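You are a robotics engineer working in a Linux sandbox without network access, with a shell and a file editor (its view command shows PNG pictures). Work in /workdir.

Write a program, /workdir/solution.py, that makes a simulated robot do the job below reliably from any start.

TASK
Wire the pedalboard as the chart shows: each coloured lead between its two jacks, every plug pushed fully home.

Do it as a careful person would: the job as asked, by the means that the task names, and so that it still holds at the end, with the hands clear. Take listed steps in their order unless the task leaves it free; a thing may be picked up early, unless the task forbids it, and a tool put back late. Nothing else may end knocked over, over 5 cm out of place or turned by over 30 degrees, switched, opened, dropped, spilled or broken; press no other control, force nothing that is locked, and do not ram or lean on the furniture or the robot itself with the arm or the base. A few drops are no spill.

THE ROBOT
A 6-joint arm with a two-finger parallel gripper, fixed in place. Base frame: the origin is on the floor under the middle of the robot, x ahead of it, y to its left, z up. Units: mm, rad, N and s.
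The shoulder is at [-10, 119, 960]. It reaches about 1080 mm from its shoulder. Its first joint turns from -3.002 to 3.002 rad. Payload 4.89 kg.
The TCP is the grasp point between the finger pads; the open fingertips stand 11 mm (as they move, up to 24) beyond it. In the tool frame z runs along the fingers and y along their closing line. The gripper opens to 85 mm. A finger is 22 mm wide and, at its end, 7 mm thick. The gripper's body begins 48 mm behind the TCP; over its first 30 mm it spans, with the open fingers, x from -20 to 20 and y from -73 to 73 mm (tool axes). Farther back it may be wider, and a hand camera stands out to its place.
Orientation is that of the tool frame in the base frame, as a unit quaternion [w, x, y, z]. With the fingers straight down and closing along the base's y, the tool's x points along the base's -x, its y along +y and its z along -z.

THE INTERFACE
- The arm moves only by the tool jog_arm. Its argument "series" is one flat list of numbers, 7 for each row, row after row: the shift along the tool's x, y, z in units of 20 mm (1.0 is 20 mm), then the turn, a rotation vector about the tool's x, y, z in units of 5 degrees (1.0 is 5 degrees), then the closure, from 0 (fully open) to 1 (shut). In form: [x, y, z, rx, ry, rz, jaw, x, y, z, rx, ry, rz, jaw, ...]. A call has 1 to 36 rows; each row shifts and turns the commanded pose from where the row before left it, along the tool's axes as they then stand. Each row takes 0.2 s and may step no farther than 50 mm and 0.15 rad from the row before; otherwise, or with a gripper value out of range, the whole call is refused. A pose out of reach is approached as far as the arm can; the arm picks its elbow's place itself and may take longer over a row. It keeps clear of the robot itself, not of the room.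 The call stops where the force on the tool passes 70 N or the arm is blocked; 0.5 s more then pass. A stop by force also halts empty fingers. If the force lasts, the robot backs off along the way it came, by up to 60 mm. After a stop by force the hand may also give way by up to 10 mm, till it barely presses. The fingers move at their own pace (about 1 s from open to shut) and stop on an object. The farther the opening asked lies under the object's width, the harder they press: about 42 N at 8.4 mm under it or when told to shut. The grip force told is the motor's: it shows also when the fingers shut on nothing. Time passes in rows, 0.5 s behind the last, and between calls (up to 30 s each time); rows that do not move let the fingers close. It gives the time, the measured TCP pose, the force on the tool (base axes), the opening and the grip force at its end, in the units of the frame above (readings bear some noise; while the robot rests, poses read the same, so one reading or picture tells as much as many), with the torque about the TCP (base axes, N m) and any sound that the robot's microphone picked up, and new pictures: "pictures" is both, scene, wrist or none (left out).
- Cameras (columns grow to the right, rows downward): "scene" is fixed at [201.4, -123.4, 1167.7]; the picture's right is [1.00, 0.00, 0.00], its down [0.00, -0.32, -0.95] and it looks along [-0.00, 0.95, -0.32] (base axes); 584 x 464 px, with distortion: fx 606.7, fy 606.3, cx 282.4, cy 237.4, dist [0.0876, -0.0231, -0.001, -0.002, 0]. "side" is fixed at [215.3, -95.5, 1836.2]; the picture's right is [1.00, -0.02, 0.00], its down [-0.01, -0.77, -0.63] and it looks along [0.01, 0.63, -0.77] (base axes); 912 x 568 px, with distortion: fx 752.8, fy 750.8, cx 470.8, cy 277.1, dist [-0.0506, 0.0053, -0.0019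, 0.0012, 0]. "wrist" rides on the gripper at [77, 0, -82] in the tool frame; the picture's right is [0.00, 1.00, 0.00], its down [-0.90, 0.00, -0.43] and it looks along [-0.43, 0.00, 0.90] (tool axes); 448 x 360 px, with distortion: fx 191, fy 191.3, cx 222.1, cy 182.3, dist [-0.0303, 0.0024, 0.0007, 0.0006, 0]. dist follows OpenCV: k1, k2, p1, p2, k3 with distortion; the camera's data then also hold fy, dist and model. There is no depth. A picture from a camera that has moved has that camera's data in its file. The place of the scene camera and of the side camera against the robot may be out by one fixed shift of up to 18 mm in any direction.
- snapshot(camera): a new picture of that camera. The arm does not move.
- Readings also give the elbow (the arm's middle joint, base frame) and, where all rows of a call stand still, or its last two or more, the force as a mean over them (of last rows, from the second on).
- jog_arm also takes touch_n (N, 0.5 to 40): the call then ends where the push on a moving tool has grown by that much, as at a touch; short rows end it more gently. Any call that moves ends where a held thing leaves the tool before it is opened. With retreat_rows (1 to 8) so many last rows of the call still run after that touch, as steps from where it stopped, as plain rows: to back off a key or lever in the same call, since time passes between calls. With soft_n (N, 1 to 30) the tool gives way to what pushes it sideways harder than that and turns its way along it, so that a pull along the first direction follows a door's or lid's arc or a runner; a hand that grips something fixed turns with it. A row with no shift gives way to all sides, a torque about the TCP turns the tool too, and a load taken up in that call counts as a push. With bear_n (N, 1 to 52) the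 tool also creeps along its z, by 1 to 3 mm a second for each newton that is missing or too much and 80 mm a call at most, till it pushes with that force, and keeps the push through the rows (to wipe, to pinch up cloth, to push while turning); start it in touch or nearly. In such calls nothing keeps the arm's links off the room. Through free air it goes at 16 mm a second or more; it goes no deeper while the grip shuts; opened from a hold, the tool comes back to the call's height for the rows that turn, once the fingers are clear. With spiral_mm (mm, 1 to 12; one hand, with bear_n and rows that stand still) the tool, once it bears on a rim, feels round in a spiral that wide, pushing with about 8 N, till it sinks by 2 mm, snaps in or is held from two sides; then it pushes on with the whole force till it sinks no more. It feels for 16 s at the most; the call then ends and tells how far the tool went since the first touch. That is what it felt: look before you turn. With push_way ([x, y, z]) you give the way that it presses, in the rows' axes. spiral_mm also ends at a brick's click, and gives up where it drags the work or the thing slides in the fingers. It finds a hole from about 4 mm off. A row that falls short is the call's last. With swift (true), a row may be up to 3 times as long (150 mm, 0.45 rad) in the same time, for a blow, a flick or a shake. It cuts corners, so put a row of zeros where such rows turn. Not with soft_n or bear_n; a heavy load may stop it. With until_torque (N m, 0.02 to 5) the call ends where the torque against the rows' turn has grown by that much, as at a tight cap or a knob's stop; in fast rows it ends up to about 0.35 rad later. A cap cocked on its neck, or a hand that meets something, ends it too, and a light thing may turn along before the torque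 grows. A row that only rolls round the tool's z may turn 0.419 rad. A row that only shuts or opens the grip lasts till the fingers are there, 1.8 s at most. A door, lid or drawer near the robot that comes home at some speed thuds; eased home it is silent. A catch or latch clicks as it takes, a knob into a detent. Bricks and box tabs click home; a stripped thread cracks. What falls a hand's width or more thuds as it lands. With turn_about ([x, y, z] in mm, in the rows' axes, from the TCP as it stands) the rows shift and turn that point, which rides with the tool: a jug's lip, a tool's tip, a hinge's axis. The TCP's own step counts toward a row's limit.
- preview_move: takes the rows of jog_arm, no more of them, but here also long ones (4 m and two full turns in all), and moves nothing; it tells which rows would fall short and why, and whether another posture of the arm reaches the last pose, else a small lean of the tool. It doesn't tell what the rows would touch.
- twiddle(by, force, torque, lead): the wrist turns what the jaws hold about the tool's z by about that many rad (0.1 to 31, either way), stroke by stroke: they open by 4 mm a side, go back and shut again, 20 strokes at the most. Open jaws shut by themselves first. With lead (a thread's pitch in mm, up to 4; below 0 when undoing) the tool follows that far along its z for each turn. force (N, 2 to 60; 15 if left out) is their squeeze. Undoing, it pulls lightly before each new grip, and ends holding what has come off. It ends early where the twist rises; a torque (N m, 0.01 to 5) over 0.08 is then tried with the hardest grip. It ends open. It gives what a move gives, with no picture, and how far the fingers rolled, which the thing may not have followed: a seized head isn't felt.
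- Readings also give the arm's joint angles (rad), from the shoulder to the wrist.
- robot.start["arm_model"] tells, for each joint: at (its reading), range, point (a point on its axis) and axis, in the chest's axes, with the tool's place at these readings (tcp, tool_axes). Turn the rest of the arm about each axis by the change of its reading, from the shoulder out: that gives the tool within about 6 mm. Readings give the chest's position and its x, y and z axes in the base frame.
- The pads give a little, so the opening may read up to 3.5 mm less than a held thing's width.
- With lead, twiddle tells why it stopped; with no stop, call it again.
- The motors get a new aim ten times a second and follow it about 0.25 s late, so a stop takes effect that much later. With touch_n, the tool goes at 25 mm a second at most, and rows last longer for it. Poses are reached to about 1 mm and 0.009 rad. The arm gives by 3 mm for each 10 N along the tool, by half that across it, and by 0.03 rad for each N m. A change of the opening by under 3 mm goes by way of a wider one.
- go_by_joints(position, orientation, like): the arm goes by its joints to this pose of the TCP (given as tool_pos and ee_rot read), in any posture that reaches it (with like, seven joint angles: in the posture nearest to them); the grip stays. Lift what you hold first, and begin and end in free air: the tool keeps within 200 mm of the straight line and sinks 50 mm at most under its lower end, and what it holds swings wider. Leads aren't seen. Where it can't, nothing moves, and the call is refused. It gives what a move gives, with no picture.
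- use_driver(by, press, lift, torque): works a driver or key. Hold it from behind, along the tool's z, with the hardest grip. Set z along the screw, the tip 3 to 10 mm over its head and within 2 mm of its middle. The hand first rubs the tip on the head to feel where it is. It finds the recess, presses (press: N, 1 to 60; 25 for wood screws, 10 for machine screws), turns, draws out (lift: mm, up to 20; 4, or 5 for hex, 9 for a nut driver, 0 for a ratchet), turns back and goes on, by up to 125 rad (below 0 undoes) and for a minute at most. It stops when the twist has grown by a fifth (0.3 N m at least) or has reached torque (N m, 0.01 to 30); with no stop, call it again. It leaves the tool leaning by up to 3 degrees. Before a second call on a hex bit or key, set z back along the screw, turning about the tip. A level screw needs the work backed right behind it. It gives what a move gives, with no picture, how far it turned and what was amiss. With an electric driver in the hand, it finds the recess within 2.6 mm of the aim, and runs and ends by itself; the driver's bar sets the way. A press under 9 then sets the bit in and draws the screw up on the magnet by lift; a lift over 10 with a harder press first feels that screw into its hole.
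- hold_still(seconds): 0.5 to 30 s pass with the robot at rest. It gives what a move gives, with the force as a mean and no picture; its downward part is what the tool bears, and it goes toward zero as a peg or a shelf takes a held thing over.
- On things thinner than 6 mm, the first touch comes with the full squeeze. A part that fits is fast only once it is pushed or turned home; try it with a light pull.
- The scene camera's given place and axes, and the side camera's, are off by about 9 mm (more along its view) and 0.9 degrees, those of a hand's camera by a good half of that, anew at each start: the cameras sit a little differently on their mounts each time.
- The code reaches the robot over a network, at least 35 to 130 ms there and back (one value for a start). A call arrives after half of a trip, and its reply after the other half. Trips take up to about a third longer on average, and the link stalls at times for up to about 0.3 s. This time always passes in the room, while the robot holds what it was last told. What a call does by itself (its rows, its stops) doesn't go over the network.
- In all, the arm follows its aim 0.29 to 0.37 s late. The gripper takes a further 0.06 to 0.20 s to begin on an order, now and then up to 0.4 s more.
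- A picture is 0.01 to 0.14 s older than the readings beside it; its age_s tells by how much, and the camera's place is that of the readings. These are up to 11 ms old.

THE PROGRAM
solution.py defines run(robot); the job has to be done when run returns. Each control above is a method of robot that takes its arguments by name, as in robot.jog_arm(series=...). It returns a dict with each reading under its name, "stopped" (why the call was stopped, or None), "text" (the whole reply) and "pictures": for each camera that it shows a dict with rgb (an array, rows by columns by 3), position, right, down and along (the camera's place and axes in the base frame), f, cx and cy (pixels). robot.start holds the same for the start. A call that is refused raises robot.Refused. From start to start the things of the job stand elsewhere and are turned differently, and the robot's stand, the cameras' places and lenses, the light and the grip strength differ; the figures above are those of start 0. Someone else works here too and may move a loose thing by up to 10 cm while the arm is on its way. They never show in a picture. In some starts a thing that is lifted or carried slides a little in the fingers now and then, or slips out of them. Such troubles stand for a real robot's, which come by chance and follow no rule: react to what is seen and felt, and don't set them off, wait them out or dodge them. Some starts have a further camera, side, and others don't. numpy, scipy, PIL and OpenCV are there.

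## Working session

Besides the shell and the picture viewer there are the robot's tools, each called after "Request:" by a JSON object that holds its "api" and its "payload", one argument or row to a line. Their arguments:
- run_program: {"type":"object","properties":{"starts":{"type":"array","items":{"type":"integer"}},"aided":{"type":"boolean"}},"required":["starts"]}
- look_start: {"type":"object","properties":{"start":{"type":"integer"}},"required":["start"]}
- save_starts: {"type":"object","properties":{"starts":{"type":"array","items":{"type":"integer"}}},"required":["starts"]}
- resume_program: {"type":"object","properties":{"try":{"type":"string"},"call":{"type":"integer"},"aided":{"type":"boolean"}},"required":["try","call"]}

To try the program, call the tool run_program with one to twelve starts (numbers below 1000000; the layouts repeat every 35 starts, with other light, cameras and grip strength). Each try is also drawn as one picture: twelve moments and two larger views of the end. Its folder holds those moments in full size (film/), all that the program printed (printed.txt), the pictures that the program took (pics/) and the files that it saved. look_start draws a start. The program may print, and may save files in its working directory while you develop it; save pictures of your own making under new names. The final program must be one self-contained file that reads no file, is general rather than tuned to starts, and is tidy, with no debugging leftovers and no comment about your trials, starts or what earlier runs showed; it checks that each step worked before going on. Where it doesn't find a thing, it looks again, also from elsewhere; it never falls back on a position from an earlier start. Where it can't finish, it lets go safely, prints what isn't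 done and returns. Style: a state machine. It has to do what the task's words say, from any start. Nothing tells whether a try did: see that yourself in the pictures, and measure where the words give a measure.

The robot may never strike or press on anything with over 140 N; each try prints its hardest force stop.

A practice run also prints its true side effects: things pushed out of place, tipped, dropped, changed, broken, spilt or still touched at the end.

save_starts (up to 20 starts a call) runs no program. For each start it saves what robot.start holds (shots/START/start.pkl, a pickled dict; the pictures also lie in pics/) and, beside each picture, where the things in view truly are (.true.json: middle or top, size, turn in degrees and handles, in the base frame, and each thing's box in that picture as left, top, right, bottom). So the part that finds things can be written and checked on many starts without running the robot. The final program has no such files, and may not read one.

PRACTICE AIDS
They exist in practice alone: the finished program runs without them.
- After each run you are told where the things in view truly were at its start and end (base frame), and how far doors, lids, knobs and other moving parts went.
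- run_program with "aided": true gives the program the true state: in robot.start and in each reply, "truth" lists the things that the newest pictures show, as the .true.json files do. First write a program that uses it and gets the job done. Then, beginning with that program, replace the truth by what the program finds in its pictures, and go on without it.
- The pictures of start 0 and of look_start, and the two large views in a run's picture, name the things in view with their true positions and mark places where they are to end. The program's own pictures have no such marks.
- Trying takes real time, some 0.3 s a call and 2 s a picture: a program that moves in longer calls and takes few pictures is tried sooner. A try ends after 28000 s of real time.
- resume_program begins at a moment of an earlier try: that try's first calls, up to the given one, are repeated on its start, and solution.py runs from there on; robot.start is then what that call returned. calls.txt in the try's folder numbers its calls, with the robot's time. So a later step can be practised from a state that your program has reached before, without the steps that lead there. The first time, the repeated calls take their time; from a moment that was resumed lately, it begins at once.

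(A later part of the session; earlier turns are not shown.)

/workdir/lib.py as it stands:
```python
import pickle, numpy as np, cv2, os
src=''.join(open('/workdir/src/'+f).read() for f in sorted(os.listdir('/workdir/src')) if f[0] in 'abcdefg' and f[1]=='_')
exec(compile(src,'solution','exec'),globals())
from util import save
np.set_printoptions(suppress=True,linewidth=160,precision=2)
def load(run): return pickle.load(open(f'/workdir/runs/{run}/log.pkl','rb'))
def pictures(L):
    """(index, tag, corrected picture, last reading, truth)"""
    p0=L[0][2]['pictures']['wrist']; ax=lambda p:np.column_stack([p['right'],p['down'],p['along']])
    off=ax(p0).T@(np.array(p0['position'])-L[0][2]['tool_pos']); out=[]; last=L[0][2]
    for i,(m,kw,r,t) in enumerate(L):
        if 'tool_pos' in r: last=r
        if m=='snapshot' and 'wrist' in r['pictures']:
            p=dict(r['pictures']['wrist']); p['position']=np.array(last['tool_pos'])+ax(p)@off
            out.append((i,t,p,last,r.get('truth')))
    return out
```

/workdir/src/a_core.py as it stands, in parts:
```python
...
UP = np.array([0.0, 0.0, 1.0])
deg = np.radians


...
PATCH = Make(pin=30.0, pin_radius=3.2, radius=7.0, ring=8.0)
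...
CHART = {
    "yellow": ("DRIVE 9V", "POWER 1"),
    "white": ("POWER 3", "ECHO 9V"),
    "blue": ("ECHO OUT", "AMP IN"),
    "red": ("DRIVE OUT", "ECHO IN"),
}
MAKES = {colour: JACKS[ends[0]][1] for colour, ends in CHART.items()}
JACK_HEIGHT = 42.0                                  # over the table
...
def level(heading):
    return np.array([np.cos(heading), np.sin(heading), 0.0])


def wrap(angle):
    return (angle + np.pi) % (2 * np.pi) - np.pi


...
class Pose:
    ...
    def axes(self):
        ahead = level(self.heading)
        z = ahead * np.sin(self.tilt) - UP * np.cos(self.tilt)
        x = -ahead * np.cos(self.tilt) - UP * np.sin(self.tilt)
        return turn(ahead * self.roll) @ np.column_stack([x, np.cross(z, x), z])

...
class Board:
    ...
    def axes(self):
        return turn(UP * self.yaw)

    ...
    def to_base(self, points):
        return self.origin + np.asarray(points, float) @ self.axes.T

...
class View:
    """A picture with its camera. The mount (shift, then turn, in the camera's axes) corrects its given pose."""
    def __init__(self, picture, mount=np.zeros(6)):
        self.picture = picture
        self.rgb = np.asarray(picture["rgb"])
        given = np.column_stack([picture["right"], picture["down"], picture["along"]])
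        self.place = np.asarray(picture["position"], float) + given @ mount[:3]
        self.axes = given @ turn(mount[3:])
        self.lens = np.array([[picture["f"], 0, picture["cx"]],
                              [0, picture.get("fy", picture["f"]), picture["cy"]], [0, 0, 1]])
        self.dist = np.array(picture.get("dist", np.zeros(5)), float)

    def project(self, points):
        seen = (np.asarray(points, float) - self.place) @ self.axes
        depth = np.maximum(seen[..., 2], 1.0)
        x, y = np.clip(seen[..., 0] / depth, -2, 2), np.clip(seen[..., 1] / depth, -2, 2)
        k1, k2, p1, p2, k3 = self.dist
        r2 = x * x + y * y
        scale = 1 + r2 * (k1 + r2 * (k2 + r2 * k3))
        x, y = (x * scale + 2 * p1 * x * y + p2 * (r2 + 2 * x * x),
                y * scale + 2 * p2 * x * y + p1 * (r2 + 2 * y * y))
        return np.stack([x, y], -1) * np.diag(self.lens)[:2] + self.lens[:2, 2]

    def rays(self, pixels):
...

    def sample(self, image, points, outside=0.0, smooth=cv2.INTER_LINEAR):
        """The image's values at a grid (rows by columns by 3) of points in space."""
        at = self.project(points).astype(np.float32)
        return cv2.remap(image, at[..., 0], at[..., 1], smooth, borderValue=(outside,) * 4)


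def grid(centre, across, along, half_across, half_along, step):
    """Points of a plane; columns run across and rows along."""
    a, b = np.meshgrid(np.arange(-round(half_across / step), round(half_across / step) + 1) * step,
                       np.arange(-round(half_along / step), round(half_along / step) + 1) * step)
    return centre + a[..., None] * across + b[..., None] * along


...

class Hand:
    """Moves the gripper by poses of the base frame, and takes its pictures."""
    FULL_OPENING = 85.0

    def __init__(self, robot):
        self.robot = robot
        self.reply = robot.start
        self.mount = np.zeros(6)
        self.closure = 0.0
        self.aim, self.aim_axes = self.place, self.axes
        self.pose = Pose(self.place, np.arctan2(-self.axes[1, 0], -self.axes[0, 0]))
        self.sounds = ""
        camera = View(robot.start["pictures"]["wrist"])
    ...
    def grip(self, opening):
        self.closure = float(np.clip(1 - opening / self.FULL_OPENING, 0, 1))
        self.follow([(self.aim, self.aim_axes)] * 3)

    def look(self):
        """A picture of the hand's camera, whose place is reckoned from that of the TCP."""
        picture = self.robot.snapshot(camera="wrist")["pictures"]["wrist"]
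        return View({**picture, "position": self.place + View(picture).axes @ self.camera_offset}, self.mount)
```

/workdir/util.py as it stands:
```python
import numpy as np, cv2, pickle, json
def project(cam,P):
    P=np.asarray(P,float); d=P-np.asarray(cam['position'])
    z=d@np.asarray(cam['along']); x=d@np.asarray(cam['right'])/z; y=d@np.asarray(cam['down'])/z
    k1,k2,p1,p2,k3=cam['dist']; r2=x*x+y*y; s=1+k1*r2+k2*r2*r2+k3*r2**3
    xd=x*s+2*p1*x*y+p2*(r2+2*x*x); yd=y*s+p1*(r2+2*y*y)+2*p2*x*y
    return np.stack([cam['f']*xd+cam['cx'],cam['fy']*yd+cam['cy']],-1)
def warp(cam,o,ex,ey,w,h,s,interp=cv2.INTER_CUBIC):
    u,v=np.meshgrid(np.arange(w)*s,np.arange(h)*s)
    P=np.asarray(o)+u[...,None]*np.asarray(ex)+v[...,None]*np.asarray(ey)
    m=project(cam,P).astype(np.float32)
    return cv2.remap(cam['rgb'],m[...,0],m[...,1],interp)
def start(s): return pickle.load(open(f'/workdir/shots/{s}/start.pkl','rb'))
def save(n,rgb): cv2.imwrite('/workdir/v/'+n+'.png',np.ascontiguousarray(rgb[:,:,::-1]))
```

Request:
{"api": "run_program", "payload": {
  "starts": [1,3,7,10,12,15,16,21,29,34],
  "aided": true
}}

```text
start 1: the program ran to its end; ended at 48 s after 28 calls; force stops 0; side effects: none; picture: runs/007_start1/film.png
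truly, at the start (base frame, mm): red patch lead middle [366.0, 277.0, 743.0]; red plug middle [349.0, 379.0, 747.0], turned -7.0 degrees; red plug middle [408.0, 372.0, 747.0], turned -7.0 degrees; blue patch lead middle [688.0, 261.0, 743.0]; blue plug middle [685.0, 364.0, 747.0], turned -15.0 degrees; blue plug middle [743.0, 348.0, 747.0], turned -15.0 degrees; yellow power lead middle [521.0, 310.0, 743.0]; yellow plug middle [473.0, 390.0, 745.0], turned 12.0 degrees; yellow plug middle [531.0, 402.0, 745.0], turned 12.0 degrees; white power lead middle [647.0, 353.0, 743.0]; white plug middle [635.0, 441.0, 745.0], turned -4.0 degrees; white plug middle [694.0, 437.0, 745.0], turned -4.0 degrees
truly, at the end (base frame, mm): red patch lead middle [366.0, 277.0, 743.0]; red plug middle [349.0, 379.0, 747.0], turned -7.0 degrees; red plug middle [408.0, 372.0, 747.0], turned -7.0 degrees; blue patch lead middle [688.0, 261.0, 743.0]; blue plug middle [685.0, 364.0, 747.0], turned -15.0 degrees; blue plug middle [743.0, 348.0, 747.0], turned -15.0 degrees; yellow power lead middle [521.0, 310.0, 743.0]; yellow plug middle [473.0, 390.0, 745.0], turned 12.0 degrees; yellow plug middle [531.0, 402.0, 745.0], turned 12.0 degrees; white power lead middle [647.0, 353.0, 743.0]; white plug middle [635.0, 441.0, 745.0], turned -4.0 degrees; white plug middle [694.0, 437.0, 745.0], turned -4.0 degrees; wiring chart middle [465.0, 762.0, 873.0], turned -4.0 degrees
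truly, parts that move: brown mailer right inner wall turns from 90 (shut) to 0 (open) degrees: -0 at the start, -0 to -0 on the way, -0 at the end; brown mailer right wall top turns from 90 (shut) to 0 (open) degrees: -0 at the start, -0 to -0 on the way, -0 at the end
 10 10 6 7 7 9 8 7 k0 k0 k0 k0 k0 0.06

start 3: the program ran to its end; ended at 46 s after 28 calls; force stops 0; side effects: none; picture: runs/007_start3/film.png
truly, at the start (base frame, mm): red patch lead middle [385.0, 422.0, 743.0]; red plug middle [386.0, 525.0, 747.0], turned -18.0 degrees; red plug middle [443.0, 507.0, 747.0], turned -17.0 degrees; blue patch lead middle [865.0, 406.0, 743.0]; blue plug middle [812.0, 495.0, 747.0], turned 13.0 degrees; blue plug middle [871.0, 509.0, 747.0], turned 13.0 degrees; yellow power lead middle [602.0, 476.0, 746.0]; yellow plug middle [572.0, 563.0, 745.0], turned -1.0 degrees; yellow plug middle [632.0, 562.0, 745.0], turned -1.0 degrees; white power lead middle [591.0, 402.0, 743.0]; white plug middle [572.0, 494.0, 745.0], turned -7.0 degrees; white plug middle [632.0, 487.0, 745.0], turned -7.0 degrees
truly, at the end (base frame, mm): red patch lead middle [385.0, 422.0, 743.0]; red plug middle [386.0, 525.0, 747.0], turned -18.0 degrees; red plug middle [443.0, 507.0, 747.0], turned -17.0 degrees; blue patch lead middle [865.0, 406.0, 743.0]; blue plug middle [812.0, 495.0, 747.0], turned 13.0 degrees; blue plug middle [871.0, 509.0, 747.0], turned 13.0 degrees; yellow power lead middle [602.0, 476.0, 746.0]; yellow plug middle [572.0, 563.0, 745.0], turned -1.0 degrees; yellow plug middle [632.0, 562.0, 745.0], turned -1.0 degrees; white power lead middle [591.0, 402.0, 743.0]; white plug middle [572.0, 494.0, 745.0], turned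 -7.0 degrees; white plug middle [632.0, 487.0, 745.0], turned -7.0 degrees; wiring chart middle [661.0, 892.0, 873.0], turned 8.0 degrees
truly, parts that move: brown mailer right inner wall turns from 90 (shut) to 0 (open) degrees: -0 at the start, -0 to -0 on the way, -0 at the end; brown mailer right wall top turns from 90 (shut) to 0 (open) degrees: -0 at the start, -0 to -0 on the way, -0 at the end
 10 10 7 7 8 9 9 7 k0 k0 k0 k0 k0 0.09

start 7: the program ran to its end; ended at 47 s after 28 calls; force stops 0; side effects: none; picture: runs/007_start7/film.png
truly, at the start (base frame, mm): red patch lead middle [343.0, 440.0, 743.0]; red plug middle [272.0, 514.0, 747.0], turned 26.0 degrees; red plug middle [326.0, 541.0, 747.0], turned 27.0 degrees; blue patch lead middle [694.0, 387.0, 743.0]; blue plug middle [702.0, 490.0, 747.0], turned -22.0 degrees; blue plug middle [758.0, 468.0, 747.0], turned -22.0 degrees; yellow power lead middle [516.0, 395.0, 743.0]; yellow plug middle [449.0, 465.0, 745.0], turned 29.0 degrees; yellow plug middle [506.0, 484.0, 746.0], turned 28.0 degrees; white power lead middle [570.0, 453.0, 744.0]; white plug middle [599.0, 541.0, 745.0], turned -33.0 degrees; white plug middle [626.0, 521.0, 745.0], turned -21.0 degrees
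truly, at the end (base frame, mm): red patch lead middle [343.0, 440.0, 743.0]; red plug middle [272.0, 514.0, 747.0], turned 26.0 degrees; red plug middle [326.0, 541.0, 747.0], turned 27.0 degrees; blue patch lead middle [694.0, 387.0, 743.0]; blue plug middle [702.0, 490.0, 747.0], turned -22.0 degrees; blue plug middle [758.0, 468.0, 747.0], turned -22.0 degrees; yellow power lead middle [516.0, 395.0, 743.0]; yellow plug middle [449.0, 465.0, 745.0], turned 29.0 degrees; yellow plug middle [506.0, 484.0, 746.0], turned 28.0 degrees; white power lead middle [570.0, 453.0, 744.0]; white plug middle [599.0, 541.0, 745.0], turned -33.0 degrees; white plug middle [626.0, 521.0, 745.0], turned -21.0 degrees; wiring chart middle [573.0, 875.0, 873.0], turned -7.0 degrees
truly, parts that move: brown mailer right inner wall turns from 90 (shut) to 0 (open) degrees: -0 at the start, -0 to -0 on the way, -0 at the end; brown mailer right wall top turns from 90 (shut) to 0 (open) degrees: -0 at the start, -0 to -0 on the way, -0 at the end
 10 10 7 7 7 9 9 7 k0 k0 k0 k0 k0 0.06

start 10: the program ran to its end; ended at 47 s after 28 calls; force stops 0; side effects: none; picture: runs/007_start10/film.png
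truly, at the start (base frame, mm): red patch lead middle [338.0, 475.0, 743.0]; red plug middle [325.0, 577.0, 747.0], turned -10.0 degrees; red plug middle [384.0, 567.0, 747.0], turned -10.0 degrees; blue patch lead middle [743.0, 411.0, 743.0]; blue plug middle [700.0, 507.0, 747.0], turned 6.0 degrees; blue plug middle [766.0, 512.0, 747.0], turned 5.0 degrees; yellow power lead middle [531.0, 452.0, 743.0]; yellow plug middle [485.0, 533.0, 745.0], turned 11.0 degrees; yellow plug middle [544.0, 545.0, 745.0], turned 11.0 degrees; white power lead middle [691.0, 524.0, 743.0]; white plug middle [672.0, 616.0, 745.0], turned -7.0 degrees; white plug middle [732.0, 609.0, 745.0], turned -7.0 degrees
truly, at the end (base frame, mm): red patch lead middle [338.0, 475.0, 743.0]; red plug middle [325.0, 577.0, 747.0], turned -10.0 degrees; red plug middle [384.0, 567.0, 747.0], turned -10.0 degrees; blue patch lead middle [743.0, 411.0, 743.0]; blue plug middle [700.0, 507.0, 747.0], turned 6.0 degrees; blue plug middle [766.0, 512.0, 747.0], turned 5.0 degrees; yellow power lead middle [531.0, 452.0, 743.0]; yellow plug middle [485.0, 533.0, 745.0], turned 11.0 degrees; yellow plug middle [544.0, 545.0, 745.0], turned 11.0 degrees; white power lead middle [691.0, 524.0, 743.0]; white plug middle [672.0, 616.0, 745.0], turned -7.0 degrees; white plug middle [732.0, 609.0, 745.0], turned -7.0 degrees; wiring chart middle [535.0, 956.0, 873.0], turned -1.0 degrees
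truly, parts that move: brown mailer right inner wall turns from 90 (shut) to 0 (open) degrees: -0 at the start, -0 to -0 on the way, -0 at the end; brown mailer right wall top turns from 90 (shut) to 0 (open) degrees: -0 at the start, -0 to -0 on the way, -0 at the end
 10 10 7 7 8 9 8 7 k0 k0 k0 k0 k0 0.11

start 12: the program ran to its end; ended at 48 s after 28 calls; force stops 0; side effects: none; picture: runs/007_start12/film.png
truly, at the start (base frame, mm): red patch lead middle [128.0, 567.0, 743.0]; red plug middle [29.0, 597.0, 747.0], turned 56.0 degrees; red plug middle [63.0, 647.0, 747.0], turned 56.0 degrees; blue patch lead middle [340.0, 806.0, 745.0]; blue plug middle [248.0, 850.0, 747.0], turned 48.0 degrees; blue plug middle [284.0, 894.0, 747.0], turned 48.0 degrees; yellow power lead middle [169.0, 668.0, 743.0]; yellow plug middle [79.0, 693.0, 745.0], turned 56.0 degrees; yellow plug middle [113.0, 742.0, 745.0], turned 56.0 degrees; white power lead middle [307.0, 753.0, 744.0]; white plug middle [213.0, 743.0, 745.0], turned 78.0 degrees; white plug middle [227.0, 799.0, 746.0], turned 79.0 degrees
truly, at the end (base frame, mm): red patch lead middle [128.0, 567.0, 743.0]; red plug middle [29.0, 597.0, 747.0], turned 56.0 degrees; red plug middle [63.0, 647.0, 747.0], turned 56.0 degrees; blue patch lead middle [340.0, 806.0, 745.0]; blue plug middle [248.0, 850.0, 747.0], turned 48.0 degrees; blue plug middle [284.0, 894.0, 747.0], turned 48.0 degrees; yellow power lead middle [169.0, 668.0, 743.0]; yellow plug middle [79.0, 693.0, 745.0], turned 56.0 degrees; yellow plug middle [113.0, 742.0, 745.0], turned 56.0 degrees; white power lead middle [307.0, 753.0, 744.0]; white plug middle [213.0, 743.0, 745.0], turned 78.0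 degrees; white plug middle [227.0, 799.0, 746.0], turned 79.0 degrees; wiring chart middle [-111.0, 992.0, 873.0], turned 51.0 degrees
truly, parts that move: brown mailer right inner wall turns from 90 (shut) to 0 (open) degrees: -0 at the start, -0 to -0 on the way, -0 at the end; brown mailer right wall top turns from 90 (shut) to 0 (open) degrees: -0 at the start, -0 to -0 on the way, -0 at the end
 10 10 6 7 7 9 8 6 k0 k0 k0 k0 k0 0.07

start 15: the program ran to its end; ended at 46 s after 28 calls; force stops 0; side effects: none; picture: runs/007_start15/film.png
truly, at the start (base frame, mm): red patch lead middle [462.0, 416.0, 744.0]; red plug middle [407.0, 504.0, 747.0], turned 15.0 degrees; red plug middle [465.0, 520.0, 747.0], turned 14.0 degrees; blue patch lead middle [831.0, 362.0, 743.0]; blue plug middle [774.0, 448.0, 747.0], turned 16.0 degrees; blue plug middle [831.0, 465.0, 747.0], turned 16.0 degrees; yellow power lead middle [492.0, 435.0, 743.0]; yellow plug middle [516.0, 526.0, 745.0], turned -34.0 degrees; yellow plug middle [566.0, 492.0, 745.0], turned -33.0 degrees; white power lead middle [709.0, 445.0, 743.0]; white plug middle [704.0, 538.0, 745.0], turned -15.0 degrees; white plug middle [762.0, 523.0, 745.0], turned -15.0 degrees
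truly, at the end (base frame, mm): red patch lead middle [462.0, 416.0, 744.0]; red plug middle [407.0, 504.0, 747.0], turned 15.0 degrees; red plug middle [465.0, 520.0, 747.0], turned 14.0 degrees; blue patch lead middle [831.0, 362.0, 743.0]; blue plug middle [774.0, 448.0, 747.0], turned 16.0 degrees; blue plug middle [831.0, 465.0, 747.0], turned 16.0 degrees; yellow power lead middle [492.0, 435.0, 743.0]; yellow plug middle [516.0, 526.0, 745.0], turned -34.0 degrees; yellow plug middle [566.0, 492.0, 745.0], turned -33.0 degrees; white power lead middle [709.0, 445.0, 743.0]; white plug middle [704.0, 538.0, 745.0], turned -15.0 degrees; white plug middle [762.0, 523.0, 745.0], turned -15.0 degrees
truly, parts that move: brown mailer right inner wall turns from 90 (shut) to 0 (open) degrees: -0 at the start, -0 to -0 on the way, -0 at the end; brown mailer right wall top turns from 90 (shut) to 0 (open) degrees: -0 at the start, -0 to -0 on the way, -0 at the end
 10 10 7 7 7 9 9 6 k0 k0 k0 k0 k0 0.09

start 16: the program ran to its end; ended at 47 s after 28 calls; force stops 0; side effects: none; picture: runs/007_start16/film.png
truly, at the start (base frame, mm): red patch lead middle [195.0, 598.0, 745.0]; red plug middle [90.0, 586.0, 747.0], turned 81.0 degrees; red plug middle [104.0, 644.0, 747.0], turned 81.0 degrees; blue patch lead middle [397.0, 761.0, 743.0]; blue plug middle [345.0, 850.0, 747.0], turned 13.0 degrees; blue plug middle [404.0, 864.0, 747.0], turned 13.0 degrees; yellow power lead middle [207.0, 612.0, 745.0]; yellow plug middle [142.0, 683.0, 745.0], turned 24.0 degrees; yellow plug middle [202.0, 704.0, 745.0], turned 22.0 degrees; white power lead middle [292.0, 693.0, 743.0]; white plug middle [237.0, 769.0, 745.0], turned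 18.0 degrees; white plug middle [294.0, 787.0, 745.0], turned 18.0 degrees
truly, at the end (base frame, mm): red patch lead middle [195.0, 598.0, 745.0]; red plug middle [90.0, 586.0, 747.0], turned 81.0 degrees; red plug middle [104.0, 644.0, 747.0], turned 81.0 degrees; blue patch lead middle [397.0, 761.0, 743.0]; blue plug middle [345.0, 850.0, 747.0], turned 13.0 degrees; blue plug middle [404.0, 864.0, 747.0], turned 13.0 degrees; yellow power lead middle [207.0, 612.0, 745.0]; yellow plug middle [142.0, 683.0, 745.0], turned 24.0 degrees; yellow plug middle [202.0, 704.0, 745.0], turned 22.0 degrees; white power lead middle [292.0, 693.0, 743.0]; white plug middle [237.0, 769.0, 745.0], turned 18.0 degrees; white plug middle [294.0, 787.0, 745.0], turned 18.0 degrees; wiring chart middle [-45.0, 986.0, 873.0], turned 40.0 degrees
truly, parts that move: brown mailer right inner wall turns from 90 (shut) to 0 (open) degrees: -0 at the start, -0 to -0 on the way, -0 at the end; brown mailer right back ear turns from 90 (shut) to 0 (open) degrees: 0 at the start, 0 to 0 on the way, 0 at the end; brown mailer right wall top turns from 90 (shut) to 0 (open) degrees: -0 at the start, -0 to -0 on the way, -0 at the end
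 10 10 6 7 7 9 8 8 k0 k0 k0 k0 k1 0.07

start 21: the program ran to its end; ended at 47 s after 28 calls; force stops 0; side effects: none; picture: runs/007_start21/film.png
truly, at the start (base frame, mm): red patch lead middle [313.0, 437.0, 743.0]; red plug middle [329.0, 539.0, 747.0], turned -26.0 degrees; red plug middle [383.0, 513.0, 747.0], turned -26.0 degrees; blue patch lead middle [824.0, 428.0, 743.0]; blue plug middle [783.0, 524.0, 747.0], turned 6.0 degrees; blue plug middle [843.0, 530.0, 747.0], turned 6.0 degrees; yellow power lead middle [576.0, 495.0, 743.0]; yellow plug middle [588.0, 559.0, 745.0], turned 1.0 degrees; yellow plug middle [648.0, 560.0, 745.0], turned 1.0 degrees; white power lead middle [604.0, 376.0, 743.0]; white plug middle [585.0, 466.0, 746.0], turned -7.0 degrees; white plug middle [643.0, 461.0, 745.0], turned -6.0 degrees
truly, at the end (base frame, mm): red patch lead middle [313.0, 437.0, 743.0]; red plug middle [329.0, 539.0, 747.0], turned -26.0 degrees; red plug middle [383.0, 513.0, 747.0], turned -26.0 degrees; blue patch lead middle [824.0, 428.0, 743.0]; blue plug middle [783.0, 524.0, 747.0], turned 6.0 degrees; blue plug middle [843.0, 530.0, 747.0], turned 6.0 degrees; yellow power lead middle [576.0, 495.0, 743.0]; yellow plug middle [588.0, 559.0, 745.0], turned 1.0 degrees; yellow plug middle [648.0, 560.0, 745.0], turned 1.0 degrees; white power lead middle [604.0, 376.0, 743.0]; white plug middle [585.0, 466.0, 746.0], turned -7.0 degrees; white plug middle [643.0, 461.0, 745.0], turned -6.0 degrees
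truly, parts that move: brown mailer right inner wall turns from 90 (shut) to 0 (open) degrees: -0 at the start, -0 to -0 on the way, -0 at the end; brown mailer right wall top turns from 90 (shut) to 0 (open) degrees: -0 at the start, -0 to -0 on the way, -0 at the end
 10 10 7 7 7 9 8 6 k0 k0 k0 k0 k0 0.09

start 29: the program ran to its end; ended at 47 s after 28 calls; force stops 0; side effects: none; picture: runs/007_start29/film.png
truly, at the start (base frame, mm): red patch lead middle [124.0, 567.0, 747.0]; red plug middle [19.0, 576.0, 747.0], turned 68.0 degrees; red plug middle [45.0, 630.0, 747.0], turned 68.0 degrees; blue patch lead middle [384.0, 813.0, 743.0]; blue plug middle [293.0, 861.0, 747.0], turned 45.0 degrees; blue plug middle [335.0, 904.0, 747.0], turned 45.0 degrees; yellow power lead middle [184.0, 611.0, 744.0]; yellow plug middle [111.0, 657.0, 746.0], turned 37.0 degrees; yellow plug middle [141.0, 697.0, 745.0], turned 45.0 degrees; white power lead middle [284.0, 753.0, 743.0]; white plug middle [198.0, 788.0, 745.0], turned 49.0 degrees; white plug middle [237.0, 834.0, 745.0], turned 49.0 degrees; brown mailer right inner wall middle [-109.0, 458.0, 741.0], turned to -0.0 degrees (shut 90.0, open 0.0)
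truly, at the end (base frame, mm): red patch lead middle [124.0, 567.0, 747.0]; red plug middle [19.0, 576.0, 747.0], turned 68.0 degrees; red plug middle [45.0, 630.0, 747.0], turned 68.0 degrees; blue patch lead middle [384.0, 813.0, 743.0]; blue plug middle [293.0, 861.0, 747.0], turned 45.0 degrees; blue plug middle [335.0, 904.0, 747.0], turned 45.0 degrees; yellow power lead middle [184.0, 611.0, 744.0]; yellow plug middle [111.0, 657.0, 746.0], turned 37.0 degrees; yellow plug middle [141.0, 697.0, 745.0], turned 45.0 degrees; white power lead middle [284.0, 753.0, 743.0]; white plug middle [198.0, 788.0, 745.0], turned 49.0 degrees; white plug middle [237.0, 834.0, 745.0], turned 49.0 degrees; wiring chart middle [-77.0, 995.0, 873.0], turned 48.0 degrees
truly, parts that move: brown mailer right inner wall turns from 90 (shut) to 0 (open) degrees: -0 at the start, -0 to -0 on the way, -0 at the end; brown mailer back wall turns from 90 (shut) to 0 (open) degrees: -0 at the start, -0 to -0 on the way, -0 at the end; brown mailer right wall top turns from 90 (shut) to 0 (open) degrees: -0 at the start, -0 to -0 on the way, -0 at the end
 10 10 6 7 7 9 9 7 k0 k0 k0 k0 k0 0.07

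start 34: the program ran to its end; ended at 47 s after 28 calls; force stops 0; side effects: none; picture: runs/007_start34/film.png
truly, at the start (base frame, mm): red patch lead middle [406.0, 441.0, 743.0]; red plug middle [375.0, 540.0, 747.0], turned 0.0 degrees; red plug middle [435.0, 540.0, 747.0], turned 0.0 degrees; blue patch lead middle [768.0, 486.0, 745.0]; blue plug middle [768.0, 590.0, 747.0], turned -15.0 degrees; blue plug middle [826.0, 572.0, 747.0], turned -18.0 degrees; yellow power lead middle [575.0, 445.0, 743.0]; yellow plug middle [516.0, 517.0, 745.0], turned 21.0 degrees; yellow plug middle [572.0, 538.0, 745.0], turned 21.0 degrees; white power lead middle [744.0, 495.0, 743.0]; white plug middle [662.0, 539.0, 745.0], turned 40.0 degrees; white plug middle [710.0, 586.0, 745.0], turned 40.0 degrees
truly, at the end (base frame, mm): red patch lead middle [406.0, 441.0, 743.0]; red plug middle [375.0, 540.0, 747.0], turned 0.0 degrees; red plug middle [435.0, 540.0, 747.0], turned 0.0 degrees; blue patch lead middle [768.0, 486.0, 745.0]; blue plug middle [768.0, 590.0, 747.0], turned -15.0 degrees; blue plug middle [826.0, 572.0, 747.0], turned -18.0 degrees; yellow power lead middle [575.0, 445.0, 743.0]; yellow plug middle [516.0, 517.0, 745.0], turned 21.0 degrees; yellow plug middle [572.0, 538.0, 745.0], turned 21.0 degrees; white power lead middle [744.0, 495.0, 743.0]; white plug middle [662.0, 539.0, 745.0], turned 40.0 degrees; white plug middle [710.0, 586.0, 745.0], turned 40.0 degrees; wiring chart middle [657.0, 928.0, 873.0], turned -7.0 degrees
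truly, parts that move: brown mailer right inner wall turns from 90 (shut) to 0 (open) degrees: -0 at the start, -0 to -0 on the way, -0 at the end; brown mailer right wall top turns from 90 (shut) to 0 (open) degrees: -0 at the start, -0 to -0 on the way, -0 at the end
 10 10 6 7 8 9 9 7 k0 k0 k0 k0 k0 0.06
```

```bash
cd /workdir && cat >> lib.py <<'EOF'
def note(L):
    n=[kw for m,kw,r,t in L if m=='note' and 'board' in kw][-1]; return Board(*n['board']),n['mount']
def scanviews(run,tag='scan'):
    L=load(run); B,m=note(L); P=[x for x in pictures(L) if x[1]==tag]
    T={}
    for x in P:
        for t in x[4] or []:
            if t['name'].endswith('plug'): T[(t['name'],tuple(t['centre']))]=t
    return B,[View(x[2],m) for x in P],list(T.values())
S7=[1,3,7,10,12,15,16,21,29,34]
def ortho(v,B,img=None,z=4,step=1.0):
    return v.sample(v.rgb if img is None else img,grid(B.to_base([50,-120,z-42]),B.axes[:,0],-B.axes[:,1],330,140,step))
EOF
cat > t2.py <<'EOF'
from lib import *
ims=[]
for s in S7:
    B,V,T=scanviews(f'007_start{s}')
    ims.append(ortho(V[2],B))
save('a',np.clip(np.vstack([np.hstack(ims[k:k+2]) for k in range(0,10,2)])*1.4,0,255).astype(np.uint8))
B,V,T=scanviews('007_start12')
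save('b',np.vstack([np.hstack([v.rgb for v in V[:3]]),np.hstack([v.rgb for v in V[2:]])]))
EOF
python t2.py
```

```text
(no output)
```

View /workdir/v/a.png

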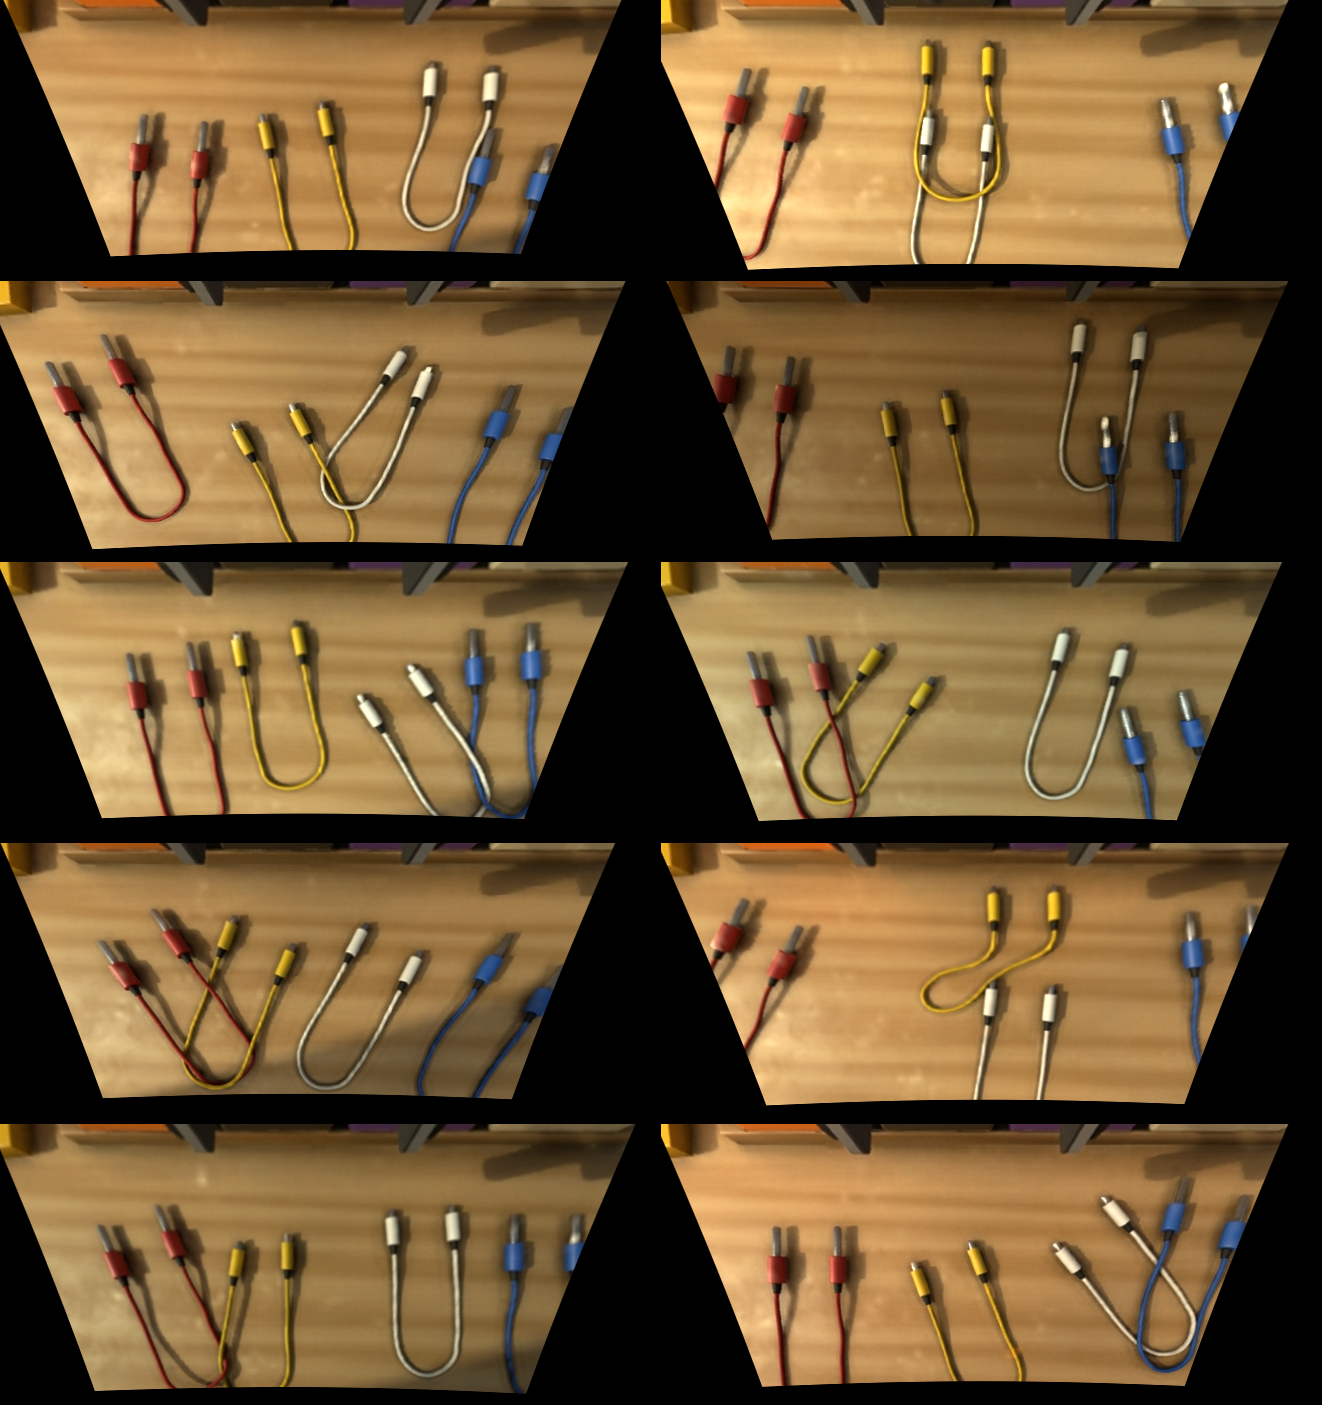

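View /workdir/v/b.png

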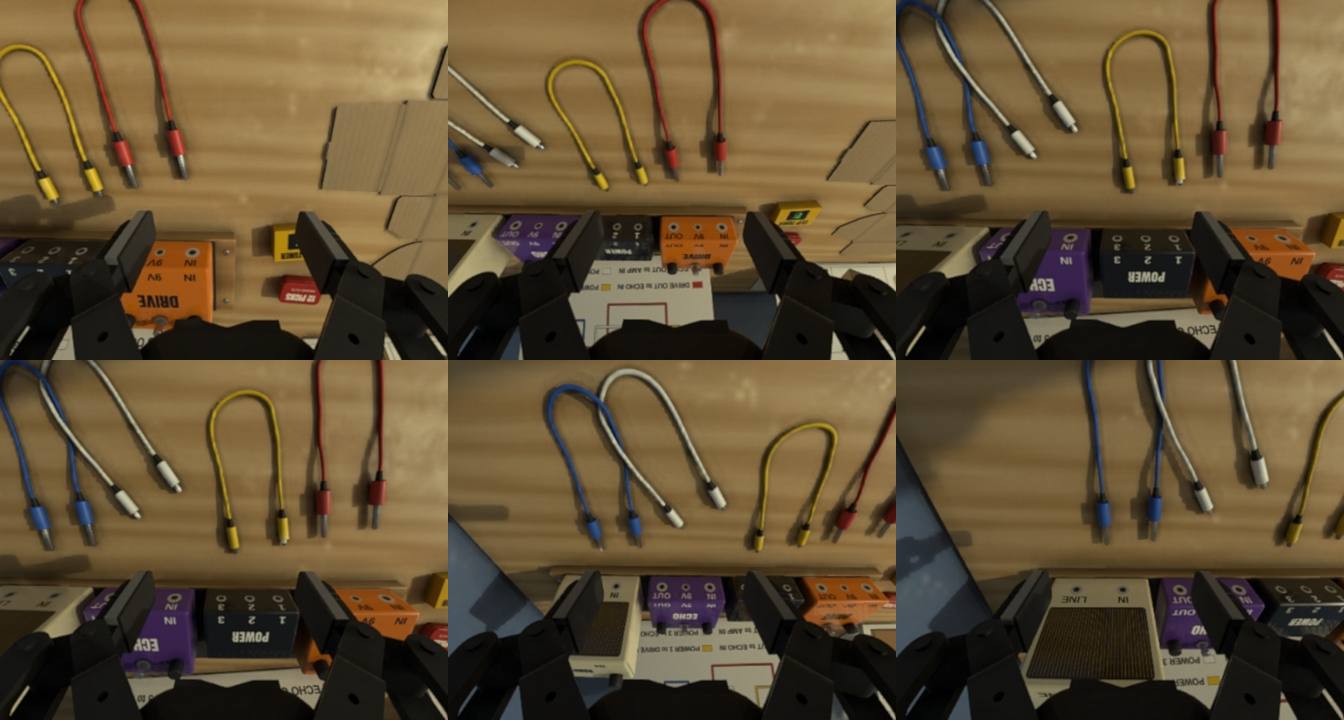

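```bash
cd /workdir && cat > t3.py <<'EOF'
from lib import *
def feats(v,B):
    lg=np.log(cv2.GaussianBlur(v.rgb.astype(np.float32),(0,0),0.6)+4)
    pts=grid(B.to_base([50,-130,-42]),B.axes[:,0],B.axes[:,1],280,90,5)
    s=v.sample(lg,pts,outside=np.nan,smooth=cv2.INTER_NEAREST).reshape(-1,3); s=s[~np.isnan(s[:,0])]
    f=lambda x:np.stack([x[...,0]-x[...,1],x[...,2]-x[...,1],x[...,1]],-1)
    t=np.median(f(s),0)
    return f(lg)-t,t
if __name__=='__main__':
  for s in S7:
    B,V,T=scanviews(f'007_start{s}')
    D={}
    for v in V:
        F,t=feats(v,B)
        for p in T:
            c=p['name'].split()[0]; m=MAKES[c]; h=B.heading+wrap(2*(deg(p['yaw']+90)-B.heading))/2; f=level(h)
            front=np.array(p['centre'])+f*(3 if m is PATCH else 13)
            for nm,ss in ((c,[-18,-13,-8]),('rel',[-32]),(c[0]+'cab',[-42,-45]),('pin',[12,18] if m is PATCH else [])):
                if not ss: continue
                x=v.sample(F,(front+np.outer(ss,f))[None],outside=np.nan)[0]
                D.setdefault(nm,[]).extend(x[~np.isnan(x[:,0])])
    print(s,t,' '.join(f"{k}:{np.median(D[k],0)[0]:.2f},{np.median(D[k],0)[1]:.2f},{np.median(D[k],0)[2]:.1f}" for k in sorted(D)))
EOF
python t3.py
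```

```text
1 [ 0.28 -0.5   4.64] bcab:-0.60,0.92,-0.6 blue:-0.71,0.96,-0.4 pin:-0.17,0.39,-0.5 rcab:0.74,-0.08,-1.2 red:0.85,0.21,-1.0 rel:-0.15,0.24,-1.2 wcab:-0.18,0.31,0.2 white:-0.20,0.33,0.6 ycab:-0.02,-0.79,0.1 yellow:-0.04,-0.83,0.3
3 [ 0.24 -0.49  4.77] bcab:-0.45,0.79,-0.4 blue:-0.57,0.88,-0.2 pin:-0.16,0.35,-0.4 rcab:0.70,-0.11,-1.1 red:0.89,0.22,-1.2 rel:-0.13,0.19,-1.1 wcab:-0.17,0.28,0.2 white:-0.19,0.32,0.5 ycab:-0.03,-0.68,0.1 yellow:-0.01,-1.14,0.0
7 [ 0.23 -0.47  4.53] bcab:-0.63,0.88,-0.5 blue:-0.78,0.99,-0.4 pin:-0.14,0.38,-0.4 rcab:0.69,0.07,-0.8 red:0.87,0.25,-0.9 rel:-0.15,0.28,-1.2 wcab:-0.18,0.30,0.1 white:-0.20,0.33,0.3 ycab:-0.04,-0.80,0.2 yellow:-0.04,-0.84,0.3
10 [ 0.27 -0.56  4.29] bcab:-0.63,0.95,-0.5 blue:-0.72,1.03,-0.4 pin:-0.17,0.39,-0.5 rcab:0.91,-0.10,-1.4 red:1.05,0.19,-1.4 rel:-0.13,0.24,-1.2 wcab:-0.18,0.34,0.4 white:-0.20,0.34,0.6 ycab:-0.01,-0.94,0.1 yellow:-0.03,-1.16,0.2
12 [ 0.2  -0.45  4.63] bcab:-0.42,0.78,-0.5 blue:-0.65,0.93,-0.3 pin:-0.12,0.28,-0.4 rcab:0.65,0.07,-0.7 red:0.87,0.22,-0.9 rel:-0.17,0.26,-1.1 wcab:-0.18,0.30,0.4 white:-0.20,0.31,0.5 ycab:-0.02,-0.65,0.1 yellow:-0.03,-0.90,0.3
15 [ 0.17 -0.44  4.53] bcab:-0.55,0.86,-0.4 blue:-0.63,0.91,-0.3 pin:-0.19,0.37,-0.2 rcab:0.71,-0.01,-1.1 red:0.80,0.22,-1.1 rel:-0.18,0.26,-1.2 wcab:-0.17,0.29,0.2 white:-0.20,0.32,0.5 ycab:-0.03,-0.80,0.1 yellow:-0.03,-1.18,0.1
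16 [ 0.23 -0.47  4.44] bcab:-0.61,0.92,-0.6 blue:-0.80,1.00,-0.5 pin:-0.15,0.33,-0.2 rcab:0.74,0.07,-0.9 red:0.78,0.27,-0.8 rel:-0.17,0.26,-1.4 wcab:-0.18,0.31,0.4 white:-0.20,0.32,0.2 ycab:-0.03,-0.85,-0.0 yellow:-0.02,-1.21,0.1
21 [ 0.27 -0.49  4.63] bcab:-0.49,0.84,-0.5 blue:-0.65,0.92,-0.2 pin:-0.15,0.33,-0.4 rcab:0.65,-0.12,-1.1 red:0.92,0.19,-1.1 rel:-0.14,0.22,-1.1 wcab:-0.18,0.32,0.3 white:-0.20,0.32,0.5 ycab:-0.02,-0.75,0.0 yellow:-0.03,-1.06,0.2
29 [ 0.21 -0.47  4.52] bcab:-0.46,0.81,-0.5 blue:-0.68,0.93,-0.3 pin:-0.13,0.33,-0.3 rcab:0.66,0.08,-0.7 red:0.87,0.26,-0.9 rel:-0.14,0.25,-1.1 wcab:-0.18,0.31,0.2 white:-0.20,0.33,0.5 ycab:-0.03,-0.77,0.1 yellow:-0.03,-1.16,0.2
34 [ 0.29 -0.48  4.45] bcab:-0.54,0.87,-0.6 blue:-0.79,1.00,-0.4 pin:-0.12,0.31,-0.5 rcab:0.81,-0.08,-1.3 red:0.92,0.22,-1.1 rel:-0.15,0.28,-1.2 wcab:-0.19,0.31,0.4 white:-0.20,0.32,0.6 ycab:-0.01,-0.87,0.1 yellow:-0.04,-0.80,0.2
```

```bash
cd /workdir && cat > t4.py <<'EOF'
from lib import *
def sections(opening):
    g=opening/2; tip=24.3-13.3*(opening/85)**2.6
    return np.array([[tip,g,g+7.5,11],[tip-20,g,g+11,11],[tip-38,g,g+16,12],[tip-52,g*0.9,g+32,19],[-48,0,max(62,g+32),20],[-62,0,73,20]])
L=load('006_start0'); mount=np.r_[6.39,-3.88,2.05,deg([.35,-.36,.38])]
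P=pictures(L); ims=[]
for k in (13,14,17,47):
    i,t,p,l,tr=P[k]; v=View(p,mount); w,x,y,z=l['ee_rot']; R=Rotation.from_quat([x,y,z,w]).as_matrix()
    im=cv2.resize(np.clip((v.rgb/255.)**0.55*280,0,255).astype(np.uint8),None,fx=2,fy=2,interpolation=cv2.INTER_CUBIC)
    S=sections(l['opening'])
    for side in (1,-1):
        C=np.array([[[sx*hx,side*yy,zz] for sx,yy in ((1,a),(1,b),(-1,b),(-1,a))] for zz,a,b,hx in S])
        U=v.project(C@R.T+l['tool_pos'])*2+0.5
        for q in U: cv2.polylines(im,[q.round().astype(np.int32)],True,(0,255,0),1)
        for j in range(4): cv2.polylines(im,[U[:,j].round().astype(np.int32)],False,(0,255,255),1)
    ims.append(im[340:]); print(t,l['opening'])
save('a',np.vstack([np.hstack(ims[:2]),np.hstack(ims[2:])]))
EOF
python t4.py
```

```text
over 85.3
above 21.6
shut 10.9
near 25.2
```

View /workdir/v/a.png

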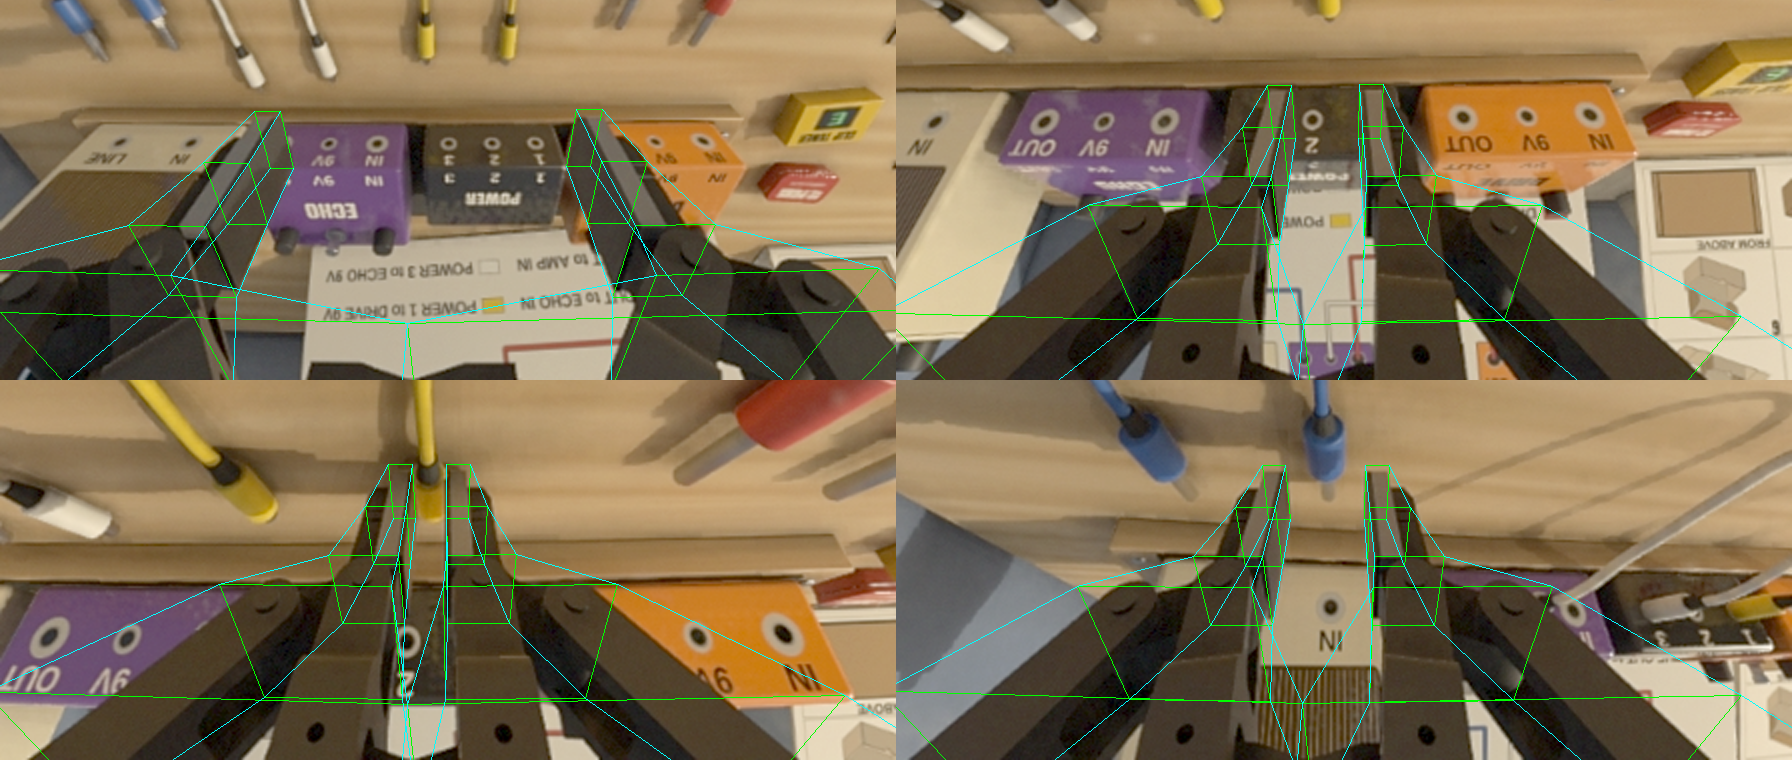

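```bash
cd /workdir && python - <<'EOF'
s=open('src/a_core.py').read()
s=s.replace('''class Hand:
    """Moves''','''def finger_sections(opening):
    """The gripper's right half in the tool frame, from the fingertip back: z, inner y, outer y, half of x."""
    gap, tip = opening / 2, 24.3 - 13.3 * (opening / FULL_OPENING) ** 2.6
    return np.array([[tip, gap, gap + 7.5, 11], [tip - 8, gap, gap + 8, 11], [tip - 14, gap, gap + 14, 11],
                     [tip - 38, gap, gap + 17, 12], [tip - 52, gap * 0.9, gap + 32, 19],
                     [-48, 0, max(58, gap + 32), 20], [-78, 0, 73, 20]])


class Hand:
    """Moves''')
s=s.replace('''    FULL_OPENING = 85.0

''','''
''').replace('self.FULL_OPENING','FULL_OPENING')
s=s.replace('''deg = np.radians
''','''FULL_OPENING = 85.0
deg = np.radians
''')
s=s.replace('''        return View({**picture, "position": self.place + View(picture).axes @ self.camera_offset}, self.mount)
''','''        view = View({**picture, "position": self.place + View(picture).axes @ self.camera_offset}, self.mount)
        view.mask_gripper(self.place, self.axes, self.opening)
        return view
''')
s=s.replace('''        self.dist = np.array(picture.get("dist", np.zeros(5)), float)
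''','''        self.dist = np.array(picture.get("dist", np.zeros(5)), float)
        self.free = np.ones(self.rgb.shape[:2], np.float32)

    def mask_gripper(self, place, axes, opening):
        """Marks the pixels that the gripper takes up."""
        for side in (-1, 1):
            corners = [[[way * half, side * y, z] for y in (inner, outer) for way in (-1, 1)]
                       for z, inner, outer, half in finger_sections(opening)]
            pixels = self.project(place + np.array(corners) @ axes.T).round().astype(np.int32)
            for near, far in zip(pixels, pixels[1:]):
                cv2.fillConvexPoly(self.free, cv2.convexHull(np.vstack([near, far])), 0.0)
        self.free = cv2.erode(self.free, np.ones((3, 3)))
''')
s=s.replace('''    def sample(self, image, points, outside=0.0, smooth=cv2.INTER_LINEAR):
        """The image's values at a grid (rows by columns by 3) of points in space."""
        at = self.project(points).astype(np.float32)
        return cv2.remap(image, at[..., 0], at[..., 1], smooth, borderValue=(outside,) * 4)
''','''    def sample(self, image, points, smooth=cv2.INTER_LINEAR):
        """The image's values at points in space; zero where they fall outside the picture."""
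        pixels = self.project(points).astype(np.float32)
        count = pixels.size // 2
        padded = np.resize(pixels, (count // 1024 + 1, 1024, 2))
        values = cv2.remap(image, padded, None, smooth)
        return values.reshape(-1, *image.shape[2:])[:count].reshape(*pixels.shape[:-1], *image.shape[2:])

    def pixel_size(self, points):
        return (np.asarray(points) - self.place) @ self.axes[:, 2] / self.lens[0, 0]
''')
open('src/a_core.py','w').write(s)
s=open('lib.py').read()
s=s.replace("return B,[View(x[2],m) for x in P],list(T.values())","return B,[mkview(x,m) for x in P],list(T.values())")
s+='''
def toolaxes(l):
    w,x,y,z=l['ee_rot']; return Rotation.from_quat([x,y,z,w]).as_matrix()
def mkview(x,m):
    v=View(x[2],m); l=x[3]; v.mask_gripper(np.array(l['tool_pos']),toolaxes(l),l['opening']); return v
'''
open('lib.py','w').write(s)
EOF
cat > src/c_leads.py <<'EOF'
# ---------------------------------------------------------------------------------------------- finding the leads

def ramp(values, zero, one):
    return np.clip((values - zero) / (one - zero), 0, 1)


class Sight:
    """A view with maps, from 0 to 1, of each lead's colour and of black. Colours are judged against the table's."""

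    def __init__(self, view, board):
        self.view = view
        red, green, blue = cv2.split(np.log(cv2.GaussianBlur(view.rgb.astype(np.float32), (0, 0), 0.6) + 4))
        spots = grid(board.to_base([50, -140, -JACK_HEIGHT]), board.axes[:, 0], board.axes[:, 1], 330, 110, 4)
        table = view.sample(cv2.merge([red - green, blue - green, green, view.free]), spots)
        table = np.median(table[table[..., 3] > 0.99], axis=0)
        warm, cool = red - green - table[0], blue - green - table[1]
        around = np.log(cv2.medianBlur(view.rgb[..., 1].copy(), 51).astype(np.float32) + 4)
        light = green - np.clip(around, table[2] - 0.5, table[2] + 0.3)
        self.maps = {
            "red": ramp(warm, 0.15, 0.55) * ramp(cool, -0.6, -0.35),
            "blue": ramp(cool - 2 * warm, 0.8, 1.5) * ramp(warm, -0.15, -0.3),
            "yellow": ramp(cool, -0.15, -0.6) * ramp(warm, 0.25, 0.12),
            "white": ramp(cool - warm, 0.2, 0.42) * ramp(cool - warm, 0.95, 0.75) * ramp(light, -0.45, -0.1),
        }
        self.black = ramp(light, -0.5, -1.0) * ramp(warm, 0.3, 0.1)


def lead_clouds(sights, board):
    """For each colour, the points over the table that every picture of them shows as part of a lead."""
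    step = 2.0
    floor = grid(board.to_base([35, -152, -JACK_HEIGHT]), board.axes[:, 0], board.axes[:, 1], 365, 150, step)
    points = (floor + np.arange(2, 71, step)[:, None, None, None] * UP).reshape(-1, 3).astype(np.float32)
    votes = np.zeros((len(points), len(CHART) + 1), np.float32)
    for sight in sights:
        stuff = cv2.dilate(sum(sight.maps.values()) + sight.black, np.ones((2, 2)))
        keep = sight.view.sample(sight.view.free * (stuff < 0.3), points) < 0.5
        points, votes = points[keep], votes[keep]
        votes += sight.view.sample(cv2.merge([*(sight.maps[colour] for colour in CHART), np.ones_like(stuff)])
                                   * sight.view.free[..., None], points) if False else 0
    return points
EOF
cat > t5.py <<'EOF'
from lib import *
ims=[]
for s,k in ((12,2),(10,3),(3,4),(21,1),(16,4),(15,2)):
    B,V,T=scanviews(f'007_start{s}')
    S=Sight(V[k],B)
    im=sum(S.maps[c][...,None]*np.array(col) for c,col in (('red',(255,0,0)),('blue',(0,80,255)),('yellow',(255,255,0)),('white',(255,255,255))))+S.black[...,None]*np.array((0,130,0))
    im=im*(0.3+0.7*V[k].free[...,None])
    ims.append(np.hstack([V[k].rgb,np.clip(im,0,255).astype(np.uint8)])[:290])
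save('a',np.vstack([np.hstack(ims[k:k+2]) for k in (0,2,4)]))
EOF
python t5.py
```

```text
(no output)
```

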